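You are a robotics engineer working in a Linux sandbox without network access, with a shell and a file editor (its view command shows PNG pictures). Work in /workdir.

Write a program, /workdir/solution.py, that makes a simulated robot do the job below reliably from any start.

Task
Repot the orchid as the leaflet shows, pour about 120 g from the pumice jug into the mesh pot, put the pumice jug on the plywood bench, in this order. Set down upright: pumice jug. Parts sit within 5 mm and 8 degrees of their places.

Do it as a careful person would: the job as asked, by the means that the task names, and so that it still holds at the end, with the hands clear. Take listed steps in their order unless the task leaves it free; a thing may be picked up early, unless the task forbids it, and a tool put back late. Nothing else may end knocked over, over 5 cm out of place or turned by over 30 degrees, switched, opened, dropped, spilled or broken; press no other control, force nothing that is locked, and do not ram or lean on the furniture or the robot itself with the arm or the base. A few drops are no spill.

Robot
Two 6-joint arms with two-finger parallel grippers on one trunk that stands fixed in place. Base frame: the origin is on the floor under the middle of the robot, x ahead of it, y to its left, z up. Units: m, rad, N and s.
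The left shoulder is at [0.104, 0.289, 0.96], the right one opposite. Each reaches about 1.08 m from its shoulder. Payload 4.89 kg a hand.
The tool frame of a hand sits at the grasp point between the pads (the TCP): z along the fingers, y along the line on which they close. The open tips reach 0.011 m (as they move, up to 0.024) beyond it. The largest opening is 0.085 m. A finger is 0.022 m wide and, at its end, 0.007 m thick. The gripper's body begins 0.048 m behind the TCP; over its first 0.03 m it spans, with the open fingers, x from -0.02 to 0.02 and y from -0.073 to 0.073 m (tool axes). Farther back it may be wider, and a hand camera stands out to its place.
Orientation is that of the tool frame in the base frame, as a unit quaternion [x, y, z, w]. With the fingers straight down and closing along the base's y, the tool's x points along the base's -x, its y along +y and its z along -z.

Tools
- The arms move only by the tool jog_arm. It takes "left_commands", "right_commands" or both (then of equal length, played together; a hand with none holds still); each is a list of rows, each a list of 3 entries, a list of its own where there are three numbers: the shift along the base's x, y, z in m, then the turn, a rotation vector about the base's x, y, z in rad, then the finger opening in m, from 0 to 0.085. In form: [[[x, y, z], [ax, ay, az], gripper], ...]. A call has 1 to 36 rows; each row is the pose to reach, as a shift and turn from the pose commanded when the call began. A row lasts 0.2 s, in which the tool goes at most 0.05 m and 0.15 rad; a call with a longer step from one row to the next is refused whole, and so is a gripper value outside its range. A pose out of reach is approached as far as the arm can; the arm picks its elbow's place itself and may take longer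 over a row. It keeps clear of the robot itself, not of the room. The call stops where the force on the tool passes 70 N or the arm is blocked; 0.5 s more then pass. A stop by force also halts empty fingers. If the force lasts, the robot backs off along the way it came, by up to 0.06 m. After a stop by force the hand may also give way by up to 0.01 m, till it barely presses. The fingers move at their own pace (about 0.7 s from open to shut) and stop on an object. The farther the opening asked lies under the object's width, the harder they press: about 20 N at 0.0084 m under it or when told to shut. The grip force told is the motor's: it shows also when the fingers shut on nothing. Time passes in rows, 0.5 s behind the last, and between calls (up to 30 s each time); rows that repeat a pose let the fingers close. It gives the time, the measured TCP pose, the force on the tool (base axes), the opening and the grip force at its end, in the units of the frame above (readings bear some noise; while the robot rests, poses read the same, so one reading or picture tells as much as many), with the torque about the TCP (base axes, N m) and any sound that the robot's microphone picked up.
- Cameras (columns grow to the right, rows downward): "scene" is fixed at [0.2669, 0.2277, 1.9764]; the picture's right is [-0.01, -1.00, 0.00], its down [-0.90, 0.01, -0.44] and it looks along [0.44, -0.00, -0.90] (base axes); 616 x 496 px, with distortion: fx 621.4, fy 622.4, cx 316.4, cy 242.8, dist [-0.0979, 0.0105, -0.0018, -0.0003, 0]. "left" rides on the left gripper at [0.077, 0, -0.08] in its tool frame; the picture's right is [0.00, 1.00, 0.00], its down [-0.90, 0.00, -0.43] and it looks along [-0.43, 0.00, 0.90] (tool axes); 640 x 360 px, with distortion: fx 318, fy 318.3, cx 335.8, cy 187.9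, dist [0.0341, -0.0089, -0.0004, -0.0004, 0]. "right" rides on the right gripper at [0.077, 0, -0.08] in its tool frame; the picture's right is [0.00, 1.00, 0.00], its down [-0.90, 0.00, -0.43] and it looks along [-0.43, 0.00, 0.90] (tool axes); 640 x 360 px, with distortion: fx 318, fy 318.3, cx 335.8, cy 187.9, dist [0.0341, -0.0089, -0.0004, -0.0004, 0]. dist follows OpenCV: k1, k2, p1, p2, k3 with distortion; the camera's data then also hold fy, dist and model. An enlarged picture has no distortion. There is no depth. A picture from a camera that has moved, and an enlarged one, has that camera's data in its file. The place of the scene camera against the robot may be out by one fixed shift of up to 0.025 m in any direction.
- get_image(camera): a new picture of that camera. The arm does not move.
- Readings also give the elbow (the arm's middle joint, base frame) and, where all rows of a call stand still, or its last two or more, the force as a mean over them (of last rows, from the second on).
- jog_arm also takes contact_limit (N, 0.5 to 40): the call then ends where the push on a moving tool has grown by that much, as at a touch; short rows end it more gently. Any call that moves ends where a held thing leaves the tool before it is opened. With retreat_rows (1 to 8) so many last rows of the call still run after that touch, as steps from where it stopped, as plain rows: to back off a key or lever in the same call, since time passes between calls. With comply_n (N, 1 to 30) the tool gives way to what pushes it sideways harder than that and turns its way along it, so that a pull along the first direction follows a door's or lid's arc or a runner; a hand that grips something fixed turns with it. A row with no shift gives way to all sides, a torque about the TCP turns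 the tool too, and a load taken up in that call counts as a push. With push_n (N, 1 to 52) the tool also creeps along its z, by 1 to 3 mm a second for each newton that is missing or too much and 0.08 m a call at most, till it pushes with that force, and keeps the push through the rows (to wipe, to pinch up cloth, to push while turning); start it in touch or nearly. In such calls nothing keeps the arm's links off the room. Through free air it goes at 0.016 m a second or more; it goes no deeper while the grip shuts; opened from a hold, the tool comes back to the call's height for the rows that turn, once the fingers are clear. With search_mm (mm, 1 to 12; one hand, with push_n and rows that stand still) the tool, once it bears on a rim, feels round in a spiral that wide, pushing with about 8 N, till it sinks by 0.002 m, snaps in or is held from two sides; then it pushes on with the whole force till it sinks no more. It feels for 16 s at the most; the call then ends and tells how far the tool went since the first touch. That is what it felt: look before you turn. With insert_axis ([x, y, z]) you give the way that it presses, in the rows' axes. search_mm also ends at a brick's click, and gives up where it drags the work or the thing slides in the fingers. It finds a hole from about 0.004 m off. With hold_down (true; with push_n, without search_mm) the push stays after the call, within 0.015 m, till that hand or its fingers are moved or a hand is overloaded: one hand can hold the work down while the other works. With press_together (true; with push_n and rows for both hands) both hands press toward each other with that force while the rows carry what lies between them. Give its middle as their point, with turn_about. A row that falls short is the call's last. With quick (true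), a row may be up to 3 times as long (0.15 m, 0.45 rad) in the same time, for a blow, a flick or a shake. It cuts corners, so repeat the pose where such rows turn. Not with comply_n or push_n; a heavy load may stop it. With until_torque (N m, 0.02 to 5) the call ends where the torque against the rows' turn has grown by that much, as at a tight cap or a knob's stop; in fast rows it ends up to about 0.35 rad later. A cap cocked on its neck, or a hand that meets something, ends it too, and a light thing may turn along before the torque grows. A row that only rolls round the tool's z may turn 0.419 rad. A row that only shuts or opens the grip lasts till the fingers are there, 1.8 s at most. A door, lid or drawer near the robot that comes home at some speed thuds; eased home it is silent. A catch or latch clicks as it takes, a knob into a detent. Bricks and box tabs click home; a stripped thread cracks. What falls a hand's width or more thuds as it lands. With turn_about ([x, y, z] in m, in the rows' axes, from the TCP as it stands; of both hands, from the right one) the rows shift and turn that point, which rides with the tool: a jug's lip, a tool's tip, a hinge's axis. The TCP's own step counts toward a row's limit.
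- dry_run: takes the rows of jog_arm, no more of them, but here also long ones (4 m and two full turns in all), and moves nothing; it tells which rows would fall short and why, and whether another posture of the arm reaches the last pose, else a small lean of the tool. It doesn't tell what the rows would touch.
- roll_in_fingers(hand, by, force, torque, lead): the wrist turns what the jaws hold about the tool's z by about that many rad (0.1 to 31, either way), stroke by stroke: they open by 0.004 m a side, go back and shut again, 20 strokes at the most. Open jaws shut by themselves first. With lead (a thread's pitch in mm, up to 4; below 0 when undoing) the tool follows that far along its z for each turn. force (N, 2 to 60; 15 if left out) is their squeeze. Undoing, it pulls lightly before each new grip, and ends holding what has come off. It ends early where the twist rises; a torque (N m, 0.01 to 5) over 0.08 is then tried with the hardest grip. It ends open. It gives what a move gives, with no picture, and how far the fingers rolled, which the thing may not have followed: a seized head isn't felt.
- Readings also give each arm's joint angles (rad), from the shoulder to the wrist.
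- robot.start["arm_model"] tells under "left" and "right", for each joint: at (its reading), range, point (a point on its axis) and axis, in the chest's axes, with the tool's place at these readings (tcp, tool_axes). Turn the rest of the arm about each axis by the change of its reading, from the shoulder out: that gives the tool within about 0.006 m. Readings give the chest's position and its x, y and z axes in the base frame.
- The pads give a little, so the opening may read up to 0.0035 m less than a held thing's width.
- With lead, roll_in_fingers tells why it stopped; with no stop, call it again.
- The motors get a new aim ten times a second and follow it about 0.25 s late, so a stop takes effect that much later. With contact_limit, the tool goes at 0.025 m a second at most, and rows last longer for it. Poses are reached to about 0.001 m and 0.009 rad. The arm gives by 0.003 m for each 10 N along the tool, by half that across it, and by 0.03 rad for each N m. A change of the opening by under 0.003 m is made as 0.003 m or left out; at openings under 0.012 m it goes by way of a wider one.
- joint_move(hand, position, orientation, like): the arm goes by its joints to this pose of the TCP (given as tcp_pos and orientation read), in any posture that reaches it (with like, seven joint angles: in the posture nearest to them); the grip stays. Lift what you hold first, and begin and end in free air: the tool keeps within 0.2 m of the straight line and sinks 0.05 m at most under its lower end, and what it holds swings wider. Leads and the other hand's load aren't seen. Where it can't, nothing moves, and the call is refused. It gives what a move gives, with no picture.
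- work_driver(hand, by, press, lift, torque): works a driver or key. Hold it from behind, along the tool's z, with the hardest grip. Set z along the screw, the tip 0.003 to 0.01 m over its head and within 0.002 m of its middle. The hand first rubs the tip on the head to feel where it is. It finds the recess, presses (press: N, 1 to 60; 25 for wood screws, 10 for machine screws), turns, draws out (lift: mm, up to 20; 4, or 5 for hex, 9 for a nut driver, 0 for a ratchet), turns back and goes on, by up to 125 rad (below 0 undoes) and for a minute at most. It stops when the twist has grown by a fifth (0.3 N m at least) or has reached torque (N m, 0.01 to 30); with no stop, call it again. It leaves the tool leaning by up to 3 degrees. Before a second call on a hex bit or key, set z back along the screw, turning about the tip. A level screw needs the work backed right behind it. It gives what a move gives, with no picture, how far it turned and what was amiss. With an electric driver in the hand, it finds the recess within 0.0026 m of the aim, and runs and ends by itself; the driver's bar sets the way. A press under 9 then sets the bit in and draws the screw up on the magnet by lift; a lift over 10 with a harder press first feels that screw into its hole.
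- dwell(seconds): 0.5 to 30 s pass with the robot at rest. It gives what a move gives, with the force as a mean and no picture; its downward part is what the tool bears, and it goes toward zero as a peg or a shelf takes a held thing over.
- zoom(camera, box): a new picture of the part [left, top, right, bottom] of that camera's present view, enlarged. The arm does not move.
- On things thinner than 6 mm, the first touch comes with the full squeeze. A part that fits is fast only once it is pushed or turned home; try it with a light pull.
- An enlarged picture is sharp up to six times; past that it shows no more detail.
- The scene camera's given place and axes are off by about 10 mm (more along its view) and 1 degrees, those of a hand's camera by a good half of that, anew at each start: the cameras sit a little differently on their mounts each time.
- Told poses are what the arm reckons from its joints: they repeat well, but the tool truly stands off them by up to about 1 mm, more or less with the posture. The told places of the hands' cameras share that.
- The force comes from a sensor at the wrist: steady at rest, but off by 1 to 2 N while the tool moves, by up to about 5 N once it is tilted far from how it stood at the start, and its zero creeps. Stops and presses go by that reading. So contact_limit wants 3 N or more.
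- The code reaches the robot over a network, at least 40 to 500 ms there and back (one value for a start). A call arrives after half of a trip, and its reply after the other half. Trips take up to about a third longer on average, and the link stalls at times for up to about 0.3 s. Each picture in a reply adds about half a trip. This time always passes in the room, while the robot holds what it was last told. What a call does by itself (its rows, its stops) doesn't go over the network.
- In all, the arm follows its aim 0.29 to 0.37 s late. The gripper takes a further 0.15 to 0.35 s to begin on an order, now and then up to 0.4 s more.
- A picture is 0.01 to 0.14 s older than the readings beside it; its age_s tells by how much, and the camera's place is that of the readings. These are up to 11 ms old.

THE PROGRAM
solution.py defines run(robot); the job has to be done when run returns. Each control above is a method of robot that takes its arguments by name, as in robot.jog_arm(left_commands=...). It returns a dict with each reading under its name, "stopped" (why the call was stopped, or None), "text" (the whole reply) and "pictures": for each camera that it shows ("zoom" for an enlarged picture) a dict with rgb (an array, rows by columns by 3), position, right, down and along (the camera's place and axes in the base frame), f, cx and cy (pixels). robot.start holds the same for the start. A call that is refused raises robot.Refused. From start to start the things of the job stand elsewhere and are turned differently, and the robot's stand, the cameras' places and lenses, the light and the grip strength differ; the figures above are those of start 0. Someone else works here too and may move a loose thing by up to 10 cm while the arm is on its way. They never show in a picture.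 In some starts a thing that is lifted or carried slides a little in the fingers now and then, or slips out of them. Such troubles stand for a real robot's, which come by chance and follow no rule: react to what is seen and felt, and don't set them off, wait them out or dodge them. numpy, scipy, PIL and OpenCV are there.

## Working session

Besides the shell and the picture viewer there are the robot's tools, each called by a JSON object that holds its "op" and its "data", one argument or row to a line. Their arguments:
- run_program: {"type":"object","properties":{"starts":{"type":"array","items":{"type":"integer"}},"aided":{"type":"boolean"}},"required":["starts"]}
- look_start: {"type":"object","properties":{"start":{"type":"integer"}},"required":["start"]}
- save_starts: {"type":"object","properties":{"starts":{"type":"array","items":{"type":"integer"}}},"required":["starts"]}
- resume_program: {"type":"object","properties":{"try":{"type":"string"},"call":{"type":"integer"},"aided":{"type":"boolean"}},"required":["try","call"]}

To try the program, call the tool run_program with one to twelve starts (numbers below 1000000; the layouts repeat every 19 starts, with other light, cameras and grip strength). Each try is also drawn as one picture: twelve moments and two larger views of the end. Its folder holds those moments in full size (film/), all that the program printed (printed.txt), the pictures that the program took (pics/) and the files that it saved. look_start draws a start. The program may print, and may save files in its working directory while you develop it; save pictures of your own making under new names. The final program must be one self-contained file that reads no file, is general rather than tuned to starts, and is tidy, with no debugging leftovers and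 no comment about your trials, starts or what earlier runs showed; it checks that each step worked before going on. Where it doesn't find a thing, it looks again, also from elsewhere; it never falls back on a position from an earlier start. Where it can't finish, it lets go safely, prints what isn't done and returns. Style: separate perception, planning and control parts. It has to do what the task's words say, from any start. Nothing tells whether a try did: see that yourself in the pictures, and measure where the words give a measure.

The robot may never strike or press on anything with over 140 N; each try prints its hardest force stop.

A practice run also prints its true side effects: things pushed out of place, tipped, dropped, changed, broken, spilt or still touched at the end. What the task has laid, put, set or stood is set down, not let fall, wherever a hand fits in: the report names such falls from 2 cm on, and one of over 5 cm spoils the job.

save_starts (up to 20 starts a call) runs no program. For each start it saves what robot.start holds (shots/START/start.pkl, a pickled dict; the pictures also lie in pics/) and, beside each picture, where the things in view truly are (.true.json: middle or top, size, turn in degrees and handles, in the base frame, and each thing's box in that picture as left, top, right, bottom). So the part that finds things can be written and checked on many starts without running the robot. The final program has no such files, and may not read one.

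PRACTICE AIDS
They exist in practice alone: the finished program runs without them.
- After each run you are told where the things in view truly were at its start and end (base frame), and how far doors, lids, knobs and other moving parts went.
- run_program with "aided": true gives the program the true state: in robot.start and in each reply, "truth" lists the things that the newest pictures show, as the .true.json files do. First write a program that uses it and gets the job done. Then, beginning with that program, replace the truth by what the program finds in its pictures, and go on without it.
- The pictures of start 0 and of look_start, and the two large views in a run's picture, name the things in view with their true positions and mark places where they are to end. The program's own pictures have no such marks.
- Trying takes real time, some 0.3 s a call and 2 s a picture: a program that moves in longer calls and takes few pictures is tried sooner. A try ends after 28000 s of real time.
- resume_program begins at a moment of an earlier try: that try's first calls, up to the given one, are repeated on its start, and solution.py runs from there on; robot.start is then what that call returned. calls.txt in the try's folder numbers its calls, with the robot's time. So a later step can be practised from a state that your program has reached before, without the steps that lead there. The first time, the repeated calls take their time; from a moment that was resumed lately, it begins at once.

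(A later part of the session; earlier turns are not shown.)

```bash
cd /workdir; for s in 1 5; do echo == $s; sed -n '/DROPPED/,$p' runs/055_start$s/log.txt | grep -v "dropped on purpose\|meas-true" | sed -E 's/ +/ /g; s/\| w.*//; s/(\.[0-9])([] ])/\2/g' | cut -c1-120; done
```

```text
== 1
 297 DROPPED air cone 0.42 [620 256 916] yaw 14 tilt 0.3
 314 look air cone [616 252 741] yaw 5 tilt 0 su 0.95
 337 took air cone w 0.0228 F 22 tool [616 253 821] yaw -54 tilt 180.0
 342 held air cone [-0. 0 -3] ang 0 su 0.93
 352 lowered air cone feels 2 [ 0 0 -0] tilt 0
 368 look air cone [780 260 773] yaw 9 tilt 0 su 0.96 0.87 SEAT [ 0 0 -0] -3 True
 384 look orchid [741 494 740] yaw -90 tilt 0 su 0.74
 403 took orchid w 0.0269 F 21 tool [741 478 1025] yaw 90 tilt 179.9
 409 DROPPED orchid 0.34 [746 464 913] yaw -89 tilt 0.1
 437 MISSED orchid [741 494 740] yaw -90 tilt 0 su 0.25 0.21 0.21
 437 TRUE orchid mid err [ 57 -33 105] tilt 96 at [-95 271. 22]
 452 MISSED orchid [741 494 740] yaw -90 tilt 0 su 0.30 0.36 0.17
 452 TRUE orchid mid err [ 57 -33 105] tilt 96 at [-95 271. 22]
 500 search orchid [324 211 744] yaw 69 tilt 0 su 0.05
 524 MISSED orchid [324 211 744] yaw 69 tilt 0 su 0.29 0.33 0.32
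 524 TRUE orchid mid err [-360 -325 108] tilt 96 at [-95 271. 22]
 546 search fallen orchid [770 437 786] yaw -134 tilt 98 su 0.49
 581 look orchid [771 438 779] yaw -134 tilt 97 su 0.51
 581 TRUE orchid mid err [ 1. -1 1] tilt 96 at [-95 271. 22]
 581 MISHAP there is no way to move the orchid 
 615 look orchid [771 437 776] yaw -134 tilt 96 su 0.57
 615 TRUE orchid mid err [ 1 -1 0] tilt 96 at [-95 271. 22]
 615 MISHAP there is no way to move the orchid 
 634 look cane [635 451 746] yaw 6 tilt 2 su 0.92
 652 took cane w 0.0068 F 21 tool [640 446 990] yaw -174 tilt 177.9
 659 DROPPED cane 0.33 [644 441 923] yaw 5 tilt 2.0
 680 MISSED cane [635 451 746] yaw 6 tilt 2 su 0.42 0.58 0.61
 680 TRUE cane mid err [ 24 19 -12] tilt 20 at [-166 168. 118]
 693 look cane [638 454 760] yaw 3 tilt 19 su 0.29 0.62 0.93
 693 TRUE cane mid err [ 1 1 -4] tilt 20 at [-166 168. 118]
 712 took cane w 0.0068 F 21 tool [590 406 991] yaw -176 tilt 160.0
 817 lowered cane feels 19 [-0 -0. 59] tilt 1
 817 MISHAP the cane does not go into its place 
 826 lowered cane feels 1 [0 0 5] tilt 19
 845 MISSED cane [638 454 760] yaw 3 tilt 19 su 0.24 0.24 0.50
 845 TRUE cane mid err [ 92 23 111] tilt 90 at [-257 146. 2]
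 859 MISSED cane [638 454 760] yaw 3 tilt 19 su 0.37 0.26 0.31
 859 TRUE cane mid err [ 92 23 111] tilt 90 at [-257 146. 2]
 907 search cane [651 -211 745] yaw -0 tilt 4 su 0.26
 924 MISSED cane [651 -211 745] yaw -0 tilt 4 su 0.29 0.40 0.43
 924 TRUE cane mid err [ 130 -609 102. ] tilt 90 at [-257 146. 2]
 954 search fallen cane [610 447 743] yaw 114 tilt 89 su 0.69
 983 look cane [430 366 743] yaw 24 tilt 90 su 0.74
 983 TRUE cane mid err [-0 0 0] tilt 90 at [-257 146. 2]
 1015 took cane w 0.0068 F 21 tool [480 382 806] yaw -167 tilt 137.7
 1029 lowered cane feels 2 [-0 0 0] tilt 0
 1051 look cane [635 450 745] yaw 4 tilt 0 su 0.95
 1069 took cane w 0.0068 F 21 tool [635 450 989] yaw -175 tilt 180.0
 1101 lowered cane feels 7 [ 3 -0 -1] tilt 0
 1120 look cane [830 262 832] yaw 8 tilt 0 su 0.94 0.79 SEAT [-0 -0 -0] 7 True
 1135 look gauge [635 400 746] yaw 0 tilt 0 su 0.91
 1154 took gauge w 0.0119 F 15 tool [621 401 883] yaw -179 tilt 155.0
 1161 DROPPED gauge 0.41 [659 367 922] yaw 0 tilt 0.4
 1179 look gauge [635 400 746] yaw 0 tilt 0 su 0.91
 1205 took gauge w 0.0119 F 14 tool [628 412 883] yaw -60 tilt 154.6
 1217 lowered gauge feels 2 [ 0 -0 0] tilt 0
 1239 look gauge [763 222 832] yaw 0 tilt 0 su 0.75 0.77 SEAT [ 0 -0 0] -0 True
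 1253 look name tag [634 351 745] yaw 179 tilt 1 su 0.95
 1271 took name tag w 0.002 F 15 tool [636 330 880] yaw 88 tilt 145.4
 1278 DROPPED name tag 0.46 [697 328 922] yaw 148 tilt 4.9
 1304 MISSED name tag [634 351 745] yaw 179 tilt 1 su 0.32 0.41 0.36
 1304 TRUE name tag mid err [-65 51 49] tilt 90 at [-78 39. 0]
 1316 look name tag [616 389 745] yaw -171 tilt 6 su 0.73 0.66 0.52
 1316 TRUE name tag mid err [-88 86 49] tilt 90 at [-78 39. 0]
 1330 NOT THERE name tag [616 389 745] yaw -169 tilt 6 0.39
 1347 look name tag [611 388 742] yaw -165 tilt 28 su 0.36 0.64 0.81
 1347 TRUE name tag mid err [-110 87 41. ] tilt 90 at [-78 39. 0]
 1360 NOT THERE name tag [616 390 745] yaw -164 tilt 28 0.39
 1387 look name tag [676 337 763] yaw 160 tilt 53 su 0.68
 1387 TRUE name tag mid err [-60 31 49] tilt 90 at [-78 39. 0]
 1402 near name tag [674 338 761] yaw 164 tilt 53 0.47
 1410 MISHAP the name tag is not in the hand 
 1440 look name tag [716 342 741] yaw -26 tilt 89 su 0.75
 1440 TRUE name tag mid err [1 0. 0] tilt 90 at [-78 39. 0]
 1440 MISHAP there is no way to move the name tag 
== 5
 259 DROPPED air cone 0.44 [634 171 946] yaw 6 tilt 0.1
 271 MISSED air cone [646 148 740] yaw 14 tilt 0 su 0.39 0.27 0.11
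 271 TRUE air cone mid err [ -4 -33 8. ] tilt 110 at [-128 20 16]
 276 MISSED air cone [646 148 740] yaw 14 tilt 0 su 0.47 0.38 0.09
 276 TRUE air cone mid err [ -4 -33 8. ] tilt 110 at [-128 20 16]
 312 search air cone [644 181 740] yaw 10 tilt 0 su 0.29
 323 MISSED air cone [644 181 740] yaw 10 tilt 0 su 0.34 0.38 0.39
 323 TRUE air cone mid err [-6 -0 8. ] tilt 110 at [-128 20 16]
 341 search fallen air cone [628 184 763] yaw -141 tilt 108 su 0.49
 389 look air cone [627 184 764] yaw -4 tilt 111 su 0.63
 389 TRUE air cone mid err [-1 0 -0] tilt 110 at [-128 20 16]
 389 MISHAP there is no way to move the air cone 
 427 look air cone [627 184 764] yaw -4 tilt 110 su 0.68
 427 TRUE air cone mid err [-0 0 -0] tilt 110 at [-128 20 16]
 427 MISHAP there is no way to move the air cone 
 445 look orchid [735 335 740] yaw -71 tilt 0 su 0.58 0.61 0.60
 450 near orchid [736 336 740] yaw -72 tilt 0 0.46
 461 took orchid w 0.0268 F 29 tool [740 320 1026] yaw 108 tilt 179.7
 467 DROPPED orchid 0.35 [740 310 911] yaw -74 tilt 0.4
 490 MISSED orchid [735 335 740] yaw -71 tilt 0 su 0.25 0.29 0.27
 490 TRUE orchid mid err [ 51 -16 84] tilt 83 at [-96 193 44]
 502 MISSED orchid [735 335 740] yaw -71 tilt 0 su 0.25 0.23 0.26
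 502 TRUE orchid mid err [ 51 -16 84] tilt 83 at [-96 193 44]
 539 search orchid [330 170 743] yaw 156 tilt 0 su 0.05
 559 MISSED orchid [330 170 743] yaw 156 tilt 0 su 0.24 0.23 0.20
 559 TRUE orchid mid err [-349 -186 87] tilt 83 at [-96 193 44]
 579 search fallen orchid [804 308 781] yaw -108 tilt 86 su 0.35
 611 look orchid [802 307 772] yaw -107 tilt 84 su 0.41
 611 TRUE orchid mid err [1 0 0] tilt 83 at [-96 193 44]
 611 MISHAP there is no way to move the orchid 
 637 look orchid [802 305 776] yaw -108 tilt 85 su 0.39
 637 TRUE orchid mid err [ 1 -0 1] tilt 83 at [-96 193 44]
 637 MISHAP there is no way to move the orchid 
 654 look cane [635 351 745] yaw 14 tilt 3 su 0.87
 654 MISHAP there is no way to move the cane 
 699 look cane [634 350 745] yaw 14 tilt 3 su 0.89
 699 MISHAP there is no way to move the cane 
 744 look cane [634 350 745] yaw 14 tilt 3 su 0.81 0.80 0.81
 744 MISHAP there is no way to move the cane 
 788 look gauge [634 301 746] yaw 10 tilt 0 su 0.85
 812 took gauge w 0.0121 F 19 tool [641 287 884] yaw -65 tilt 155.1
 818 DROPPED gauge 0 [657 267 921] yaw 8 tilt 0.2
 838 look gauge [635 301 746] yaw 8 tilt 0 su 0.83
 862 took gauge w 0.0117 F 18 tool [640 288 883] yaw -67 tilt 155.0
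 874 lowered gauge feels 2 [-0 -0 0] tilt 0
 892 look gauge [759 120 832] yaw 0 tilt 0 su 0.80 0.73 SEAT [-0. -0 0] -0 True
 906 look name tag [634 251 745] yaw 179 tilt 1 su 0.97
 926 took name tag w 0.002 F 23 tool [636 231 880] yaw -91 tilt 144.9
 934 DROPPED name tag 0 [689 230 921] yaw 151 tilt 5.2
 952 MISSED name tag [634 251 745] yaw 179 tilt 1 su 0.22 0.27 0.43
 952 TRUE name tag mid err [-1 63 49] tilt 90 at [-142 26 1]
 962 MISSED name tag [634 251 745] yaw 179 tilt 1 su 0.30 0.47 0.60
 962 TRUE name tag mid err [-1 63 49] tilt 90 at [-142 26 1]
 999 search name tag [661 252 745] yaw 140 tilt 0 su 0.37
 1019 MISSED name tag [661 252 745] yaw 140 tilt 0 su 0.05 0.17 0.40
 1019 TRUE name tag mid err [24 64 49] tilt 90 at [-142 26 1]
 1040 search fallen name tag [674 210 742] yaw 122 tilt 90 su 0.66
 1078 look name tag [674 210 741] yaw -29 tilt 90 su 0.78
 1078 TRUE name tag mid err [-0 -0 -0] tilt 90 at [-142 26 1]
 1078 MISHAP there is no way to move the name tag 
 1114 look name tag [674 210 741] yaw 81 tilt 90 su 0.87
 1114 TRUE name tag mid err [-0 -0 -0] tilt 90 at [-142 26 1]
 1114 MISHAP there is no way to move the name tag 
```

```bash
cd /workdir; ls; wc -l src/*; cat build.sh; ls dev
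```

```text
build.sh
dev
mont.py
pics
runs
shots
solution.py
src
start0
  140 src/a_geometry.py
  188 src/b_kit.py
  526 src/c_perception.py
  356 src/d_planning.py
   66 src/e_control.py
  504 src/f_job.py
 1780 total
#!/bin/bash
cd /workdir; cat src/[a-f]_*.py > solution.py
for f in "$@"; do grep -v "^from lay\|^sys.path" dev/$f.py >> solution.py; done
python3 -c "import ast;ast.parse(open('/workdir/solution.py').read())"
aided.py
ba0.py
ba1.py
cal.pkl
dat.py
e1.py
e10.py
e11.py
e12.py
e13.py
e14.py
e15.py
e16.py
e2.py
e3.py
e4.py
e5.py
e6.py
e7.py
e8.py
e9.py
gauge0.py
lay.py
lib0.py
lib1.py
logs.py
meas.py
mkworlds.py
mont.py
off.py
orch1.py
orch2.py
orch3.py
orch4.py
pt.py
resume.py
sim.py
t1.py
t2.py
t_bench.py
t_cal.py
t_cov.py
t_dbg.py
t_fall.py
t_hand.py
t_jug.py
t_kin.py
t_look.py
t_pg.py
t_plan.py
t_pour.py
t_seat.py
trace.py
vis0.py
world0.py
worlds.pkl
x1.py
x2.py
x_drop.py
x_dry.py
x_fall.py
x_grip.py
x_land.py
x_pour.py
x_survey.py
x_torque.py
```

```bash
cd /workdir; cat src/a_geometry.py src/b_kit.py
```

```text
"""Repot an orchid and top it up with pumice.

The left arm does the work; the right one lends its camera. Poses are 4x4 matrices in the base
frame, lengths are metres and angles degrees. A thing's frame lies in the middle of its foot.
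The file has five parts: geometry and the kit, perception, planning, control, and the job.
"""
from collections import Counter
from contextlib import suppress
from dataclasses import dataclass, replace
from functools import cached_property, lru_cache, partial
from itertools import islice, product

import cv2
import numpy as np
from scipy.ndimage import map_coordinates
from scipy.optimize import least_squares
from scipy.spatial import ConvexHull, cKDTree
from scipy.spatial.transform import Rotation

# ======================================================================================
# Geometry
# ======================================================================================

X, Y, Z = np.eye(3)
DOWN = np.diag([-1.0, 1.0, -1.0, 1.0])
norm = np.linalg.norm
inv = np.linalg.inv


class Failed(Exception):
    """A step did not work out; the message says what was seen or felt."""


def toward(yaw):
    return np.array([np.cos(np.radians(yaw)), np.sin(np.radians(yaw)), 0.0])


def bearing(vector):
    return np.degrees(np.arctan2(vector[1], vector[0]))


def wrap(angle, period=360):
    return (angle + period / 2) % period - period / 2


def rigid(position=(0, 0, 0), rotvec=(0, 0, 0)):
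    pose = np.eye(4)
    pose[:3, :3] = cv2.Rodrigues(np.array(rotvec, float))[0]
    pose[:3, 3] = position
    return pose


def rigids(changes):
    """Poses from rows of a shift and a rotation vector."""
    poses = np.tile(np.eye(4), (len(changes), 1, 1))
    poses[:, :3, :3] = Rotation.from_rotvec(changes[:, 3:]).as_matrix()
    poses[:, :3, 3] = changes[:, :3]
    return poses


def turn(axis, angle):
    return rigid(rotvec=np.radians(angle) * np.asarray(axis))


def at(position, yaw=0.0):
    return rigid(position, np.radians(yaw) * Z)


def spot(pose):
    return pose[..., :3, 3]


def yaw_of(pose):
    return bearing(pose[:3, 0])


def tilt_of(pose):
    return np.degrees(np.arccos(np.clip(pose[2, 2], -1, 1)))


def rotvec(start, end):
    return Rotation.from_matrix(end[:3, :3] @ start[:3, :3].T).as_rotvec()


def apply(pose, points):
    return points @ np.swapaxes(pose[..., :3, :3], -1, -2) + (
        pose[..., None, :3, 3] if pose.ndim > 2 else pose[:3, 3])


def resample(poses, step, angle):
    """The path through the poses, without its first one, in pieces of at most step and angle."""
    out = []
    for start, end in zip(poses, poses[1:]):
        move, swing = spot(end) - spot(start), rotvec(start, end)
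        count = max(1, int(np.ceil(max(norm(move) / step, np.degrees(norm(swing)) / angle))))
        for part in np.arange(1, count + 1) / count:
            pose = rigid(rotvec=swing * part) @ start
            pose[:3, 3] = spot(start) + move * part
            out.append(pose)
    return out


def line(start, end, step):
    start, end = np.array(start, float), np.array(end, float)
    return np.linspace(start, end, int(np.ceil(norm(end - start) / step)) + 1)


def circle(radius, height, count, middle=(0, 0)):
    angle = np.linspace(0, 2 * np.pi, count, endpoint=False)
    return np.c_[middle[0] + radius * np.cos(angle), middle[1] + radius * np.sin(angle),
                 np.full(count, height)]


def dashes(points):
    """Short strokes, as pairs of points, along the line through the points."""
    middles = (points[1:] + points[:-1]) / 2
    return np.stack([middles, middles + np.diff(points, axis=0) / 100], 1)


def ring(radius, height, count, middle=(0, 0)):
    points = circle(radius, height, count, middle)
    return np.stack([points, points + (np.roll(points, -1, 0) - np.roll(points, 1, 0)) / 100], 1)


def chain(*corners, step=0.005):
    return np.vstack([dashes(line(a, b, step)) for a, b in zip(corners, corners[1:])])


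def lathe(*profile, middle=(0, 0), step=0.003):
    """Points on the surface swept by a profile of (radius, height) corners."""
    return np.vstack([circle(r, z, 1 + int(2 * np.pi * r / step), middle)
                      for a, b in zip(profile, profile[1:]) for r, z in line(a, b, step)])


def block(low, high, step=0.003):
    """Points on the faces of a box."""
    axes = [line([a], [b], step)[:, 0] for a, b in zip(low, high)]
    grid = np.stack(np.meshgrid(*axes), -1).reshape(-1, 3)
    return grid[(np.isclose(grid, low) | np.isclose(grid, high)).any(1)]


# ======================================================================================
# The kit: shapes of its parts, where they belong and how they can be held
# ======================================================================================

COVER_RIM, COVER_HEIGHT = 0.0745, 0.115
MESH_RIM, MESH_HEIGHT = 0.0662, 0.105
JUG_RIM, JUG_HEIGHT = 0.043, 0.125
HANDLE_CORNER = np.array([0.061, 0, 0.096])
GRAMS_TO_POUR, GRAMS_A_METRE = 120, 2470       # the latter: pumice in the jug, by its level
CANE_TUBE = at(0.047 * X)
GAUGE_TUBE = at(0.045 * toward(-118))
TAG_SLOT = at(0.048 * toward(118), 118)
LEAF_FAN = ((0.075, -0.029, 0.029), (0.125, -0.030, 0.030), (0.160, -0.045, 0.042),
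            (0.185, -0.074, 0.073), (0.235, -0.082, 0.078), (0.252, -0.086, -0.020))


@dataclass(frozen=True)
class Grasp:
    tool: np.ndarray      # the tool in the thing's frame
    back: np.ndarray      # from there to where the open hand is clear of the thing
    cost: float = 0.0


@dataclass(frozen=True, eq=False)
class Part:
    """A thing and one way to handle it; parts of the same name stand for the same thing."""
    name: str
    surface: np.ndarray
    grasps: tuple = ()
    period: int = 360           # it is the same after a turn by this much
    opening: float = 0.0        # fingers on the way in
    squeeze: float = 0.0        # opening asked for when gripping
    release: float = 0.0        # fingers on the way out
    held: tuple = (0.0, 0.0)    # range of the opening read with the thing in the hand
    lift: float = 0.03          # way up that frees it where it first stands
    entry: float = 0.03         # way down into its place
    early: float = 0.018        # a touch within this height over its place counts as resting there
    leans: tuple = ((0, 0),)    # how far it may lean at the foot and the top of those ways
    foot: float = 0.0           # height of its foot over the bench where it first stands
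    slack: float = np.inf       # least slide in the fingers that the hand's camera can tell
    flat: bool = False          # it lies so flat that the fingers feel for the bench before they shut

    @property
    def height(self):
        return self.surface[:, 2].max()

    def __eq__(self, other):
        return self.name == other.name

    def __hash__(self):
        return hash(self.name)


def end_for_end(part, pose):
    return pose @ at(part.height * Z) @ turn(X, 180)


def finger_tip(opening):
    """How far the finger tips reach beyond the TCP."""
    return np.sqrt(0.057 ** 2 - (opening / 2 - 0.005) ** 2) - 0.0328


def pinch(tips, yaw, lean, reach=0.024):
    """Tool with its finger tips at a point, closing across yaw and leaning toward it."""
    return at(tips, yaw) @ turn(Y, lean) @ DOWN @ at(-reach * Z)


def corner_pinch(corner, yaw, lean):
    """As pinch, placed by the pads' leading corner, which is the higher one."""
    return pinch(corner, yaw, lean) @ at(-np.sign(lean) * 0.011 * X)


def rim_pinches(radius, height, slope, depth, azimuths):
    grasps = []
    for azimuth, side, lean in product(azimuths, (90, -90), (0, 15, -15, 30, -30, 45, -45, 55, -55)):
        wall = turn(Z, azimuth) @ at([radius, 0, height]) @ turn(Y, slope)
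        tips = (0.008 * abs(np.sin(np.radians(lean))) - depth) * Z
        grasps.append(Grasp(wall @ pinch(tips, side, lean), wall[:3, 2] * 0.045, abs(lean) / 45))
    return tuple(grasps)


def orchid_surface():
    height, left, right = np.array(LEAF_FAN).T
    rows = [block((np.interp(z, height, left), -0.014, z), (np.interp(z, height, right), 0.02, z),
                  0.004) for z in np.arange(0.075, 0.253, 0.004)]
    return np.vstack(rows + [lathe((0.022, 0.004), (0.027, 0.015), (0.027, 0.075))])


def handle_surface():
    bends = ((0.042, 0, 0.103), (0.066, 0, 0.102), (0.0745, 0, 0.093), (0.0745, 0, 0.04),
             (0.04, 0, 0.025))
    core = np.vstack([line(a, b, 0.003) for a, b in zip(bends, bends[1:])])
    return np.vstack([core + 0.0055 * side for side in (X, -X, Y, -Y, Z, -Z)])


def along_tool(tool, way, cost=0.0):
    return Grasp(tool, -way * tool[:3, 2], cost)


def side_pinches(depth, heights, leans, azimuths=(0,)):
    """Grasps for a thing that lies with one of the azimuths up; the pads reach by depth past its axis."""
    return tuple(Grasp(turn(Z, azimuth) @ corner_pinch([-depth, 0, height], 90 - 90 * side, side * lean),
                       0.05 * toward(azimuth), rank / 4 + abs(lean - leans[0]) / 40)
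                 for azimuth, (rank, height), lean, side in product(azimuths, enumerate(heights), leans, (1, -1)))


def handle_pinch(dip):
    """The finger tips reach to the jug's wall, which then keeps the jug from swinging far between the pads."""
    slope = np.radians(dip)
    ahead = (0.0197 - 0.011 * abs(np.sin(slope))) / np.cos(slope)
    return along_tool(pinch(HANDLE_CORNER, 180, dip - 90, 0.024 - ahead), 0.045)


COVER = Part("cover pot", np.vstack([lathe((0.05, 0.008), (0.07, 0.115), (COVER_RIM, 0.115)),
                                     lathe((COVER_RIM, 0.115), (0.055, 0), step=0.005)]), period=15)
OLD_POT = Part("old pot", lathe((0.03, 0), (0.038, 0.07), (0.044, 0.072)))
HOLDER = Part("holder", block((-0.02, -0.075, 0), (0.02, 0.075, 0.035)))
RISER = Part(
    "riser", lathe((0.043, 0), (0.043, 0.02), (0.047, 0.02), (0.047, 0)),
    tuple(Grasp(pinch([0.025, 0, 0.01], 180, lean), 0.05 * Z, abs(lean - 15) / 20)
          for lean in (15, 10, 20)),
    period=60, opening=0.016, release=0.013, held=(0.0015, 0.0045), entry=0.12, slack=0.002)
MESH = Part(
    "mesh pot",
    np.vstack([lathe((0.045, 0), (0.06, 0.105), (MESH_RIM, 0.105), (0.063, 0.098), (0.047, 0))]
              + [lathe((r, 0.105), (r, 0.055), middle=spot(tube))
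                 for tube, r in ((CANE_TUBE, 0.0073), (GAUGE_TUBE, 0.01), (TAG_SLOT, 0.01))]),
    rim_pinches(0.0597, MESH_HEIGHT, 9, 0.013, (45, 60, 75, 160, 180, 200, 285, 300, 315)),
    opening=0.024, release=0.016, held=(0.002, 0.007), entry=0.105, slack=0.001)
CONE = Part(
    "air cone", lathe((0.024, 0), (0.024, 0.004), (0.0115, 0.004), (0.0115, 0.035), (0.004, 0.048)),
    tuple(along_tool(pinch(0.027 * Z, 0, lean, 0.023), 0.06, abs(lean) / 30)
          for lean in (0, 20, -20, 40, -40)),
    period=15, opening=0.04, squeeze=0.012, release=0.027, held=(0.018, 0.026), entry=0.115, slack=0.003)
ORCHID = Part(
    "orchid", orchid_surface(),
    tuple(Grasp(at([0.015, 0, 0.2], yaw) @ DOWN, 0.08 * Z) for yaw in (0, 180)),
    opening=0.08, squeeze=0.016, release=0.045, held=(0.022, 0.032), lift=0.085, entry=0.11,
    leans=((0, 0), (0, 5), (0, 9), (2, 11), (4, 13), (6, 15)), foot=0.004, slack=0.02)
CANE = Part(
    "cane", lathe((0.0035, 0), (0.0035, 0.2), (0, 0.2)),
    tuple(Grasp(pinch([-0.006 * np.sin(np.radians(lean)), 0, 0.175], 0, lean), 0.045 * Z,
                abs(lean) / 30) for lean in (0, 10, 20, 30, -10, -20, -30)),
    period=15, opening=0.03, release=0.016, held=(0.004, 0.009), lift=0.045, entry=0.06, foot=0.006)
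GAUGE = Part(
    "gauge", lathe((0.006, 0), (0.006, 0.091), (0, 0.091)),
    tuple(along_tool(corner_pinch([-past * np.sign(lean), 0, 0.076], 0, lean), 0.045,
                     abs(abs(lean) - 25) / 30 + 400 * (0.006 - past))
          for lean in (25, 35, -25, -35) for past in (0.006, 0.004)),
    period=15, opening=0.03, squeeze=0.004, release=0.02, held=(0.009, 0.014), lift=0.045, entry=0.06,
    foot=0.006)
TAG = Part(
    "name tag", block((-0.001, -0.009, 0), (0.001, 0.009, 0.09), 0.002),
    tuple(along_tool(corner_pinch(0.077 * Z - 0.002 * Y, side * 90, side * lean), 0.04,
                     abs(lean - 35) / 30) for side in (1, -1) for lean in (25, 35, 45, 55)),
    opening=0.018, release=0.01, held=(0.0008, 0.0035), lift=0.045, entry=0.05, foot=0.006)
JUG = Part(
    "pumice jug",
    np.vstack([lathe((0.039, 0), (JUG_RIM, 0.125), (0.039, 0.125), (0.037, 0.09), (0, 0.09)),
               handle_surface()]),
    rim_pinches(0.0405, JUG_HEIGHT, 1, 0.021, range(45, 316, 45)),
    opening=0.025, release=0.02, held=(0.002, 0.009), lift=0.02, entry=0.02)
JUG_BY_HANDLE = Part(
    "pumice jug", JUG.surface, tuple(handle_pinch(dip) for dip in (20, 15, 10, 5, 0, -5, -10, -15)),
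    opening=0.04, release=0.04, held=(0.008, 0.013), entry=0.04, early=0.035)

RODS = (CANE, GAUGE, TAG)
# Further ways to handle things that have fallen over.
PICKED_UP = {
    CONE: (replace(CONE, grasps=side_pinches(0.008, (0.018,), (62, 54, 70))),),
    ORCHID: (replace(ORCHID, grasps=side_pinches(0.016, (0.036,), (70, 60, 80, 90), range(0, 360, 20)),
                     squeeze=0.035, release=0.075, held=(0.039, 0.062), lift=0.04, leans=((0, 0),), slack=np.inf),),
    CANE: (replace(CANE, grasps=side_pinches(0.002, (0.11, 0.14, 0.17), (70, 80, 60, 90, 50)),
                   opening=0.022, flat=True),),
    GAUGE: (replace(GAUGE, grasps=side_pinches(0.0045, (0.066, 0.05), (60, 70, 50, 80, 40)), flat=True),),
    TAG: (replace(TAG, grasps=side_pinches(-0.0005, (0.064, 0.05), (80, 86, 72, 64)), period=180,
                  opening=0.03, squeeze=0.011, release=0.026, held=(0.014, 0.02), flat=True),
          replace(TAG, grasps=side_pinches(0.002, (0.07,), (50, 60, 70, 80), (90,)), period=180))}

# The leaflet's steps: each part, what it goes into, and its place in the frame of that.
SEATS = {RISER: (COVER, at(0.008 * Z, 90)),
         MESH: (COVER, at(0.028 * Z)),
         CONE: (MESH, at(0.004 * Z, -62)),
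         ORCHID: (MESH, at(0.004 * Z, -90)),
         CANE: (MESH, CANE_TUBE @ at(0.064 * Z)),
         GAUGE: (MESH, GAUGE_TUBE @ at(0.064 * Z)),
         TAG: (MESH, TAG_SLOT @ at(0.074 * Z))}
```

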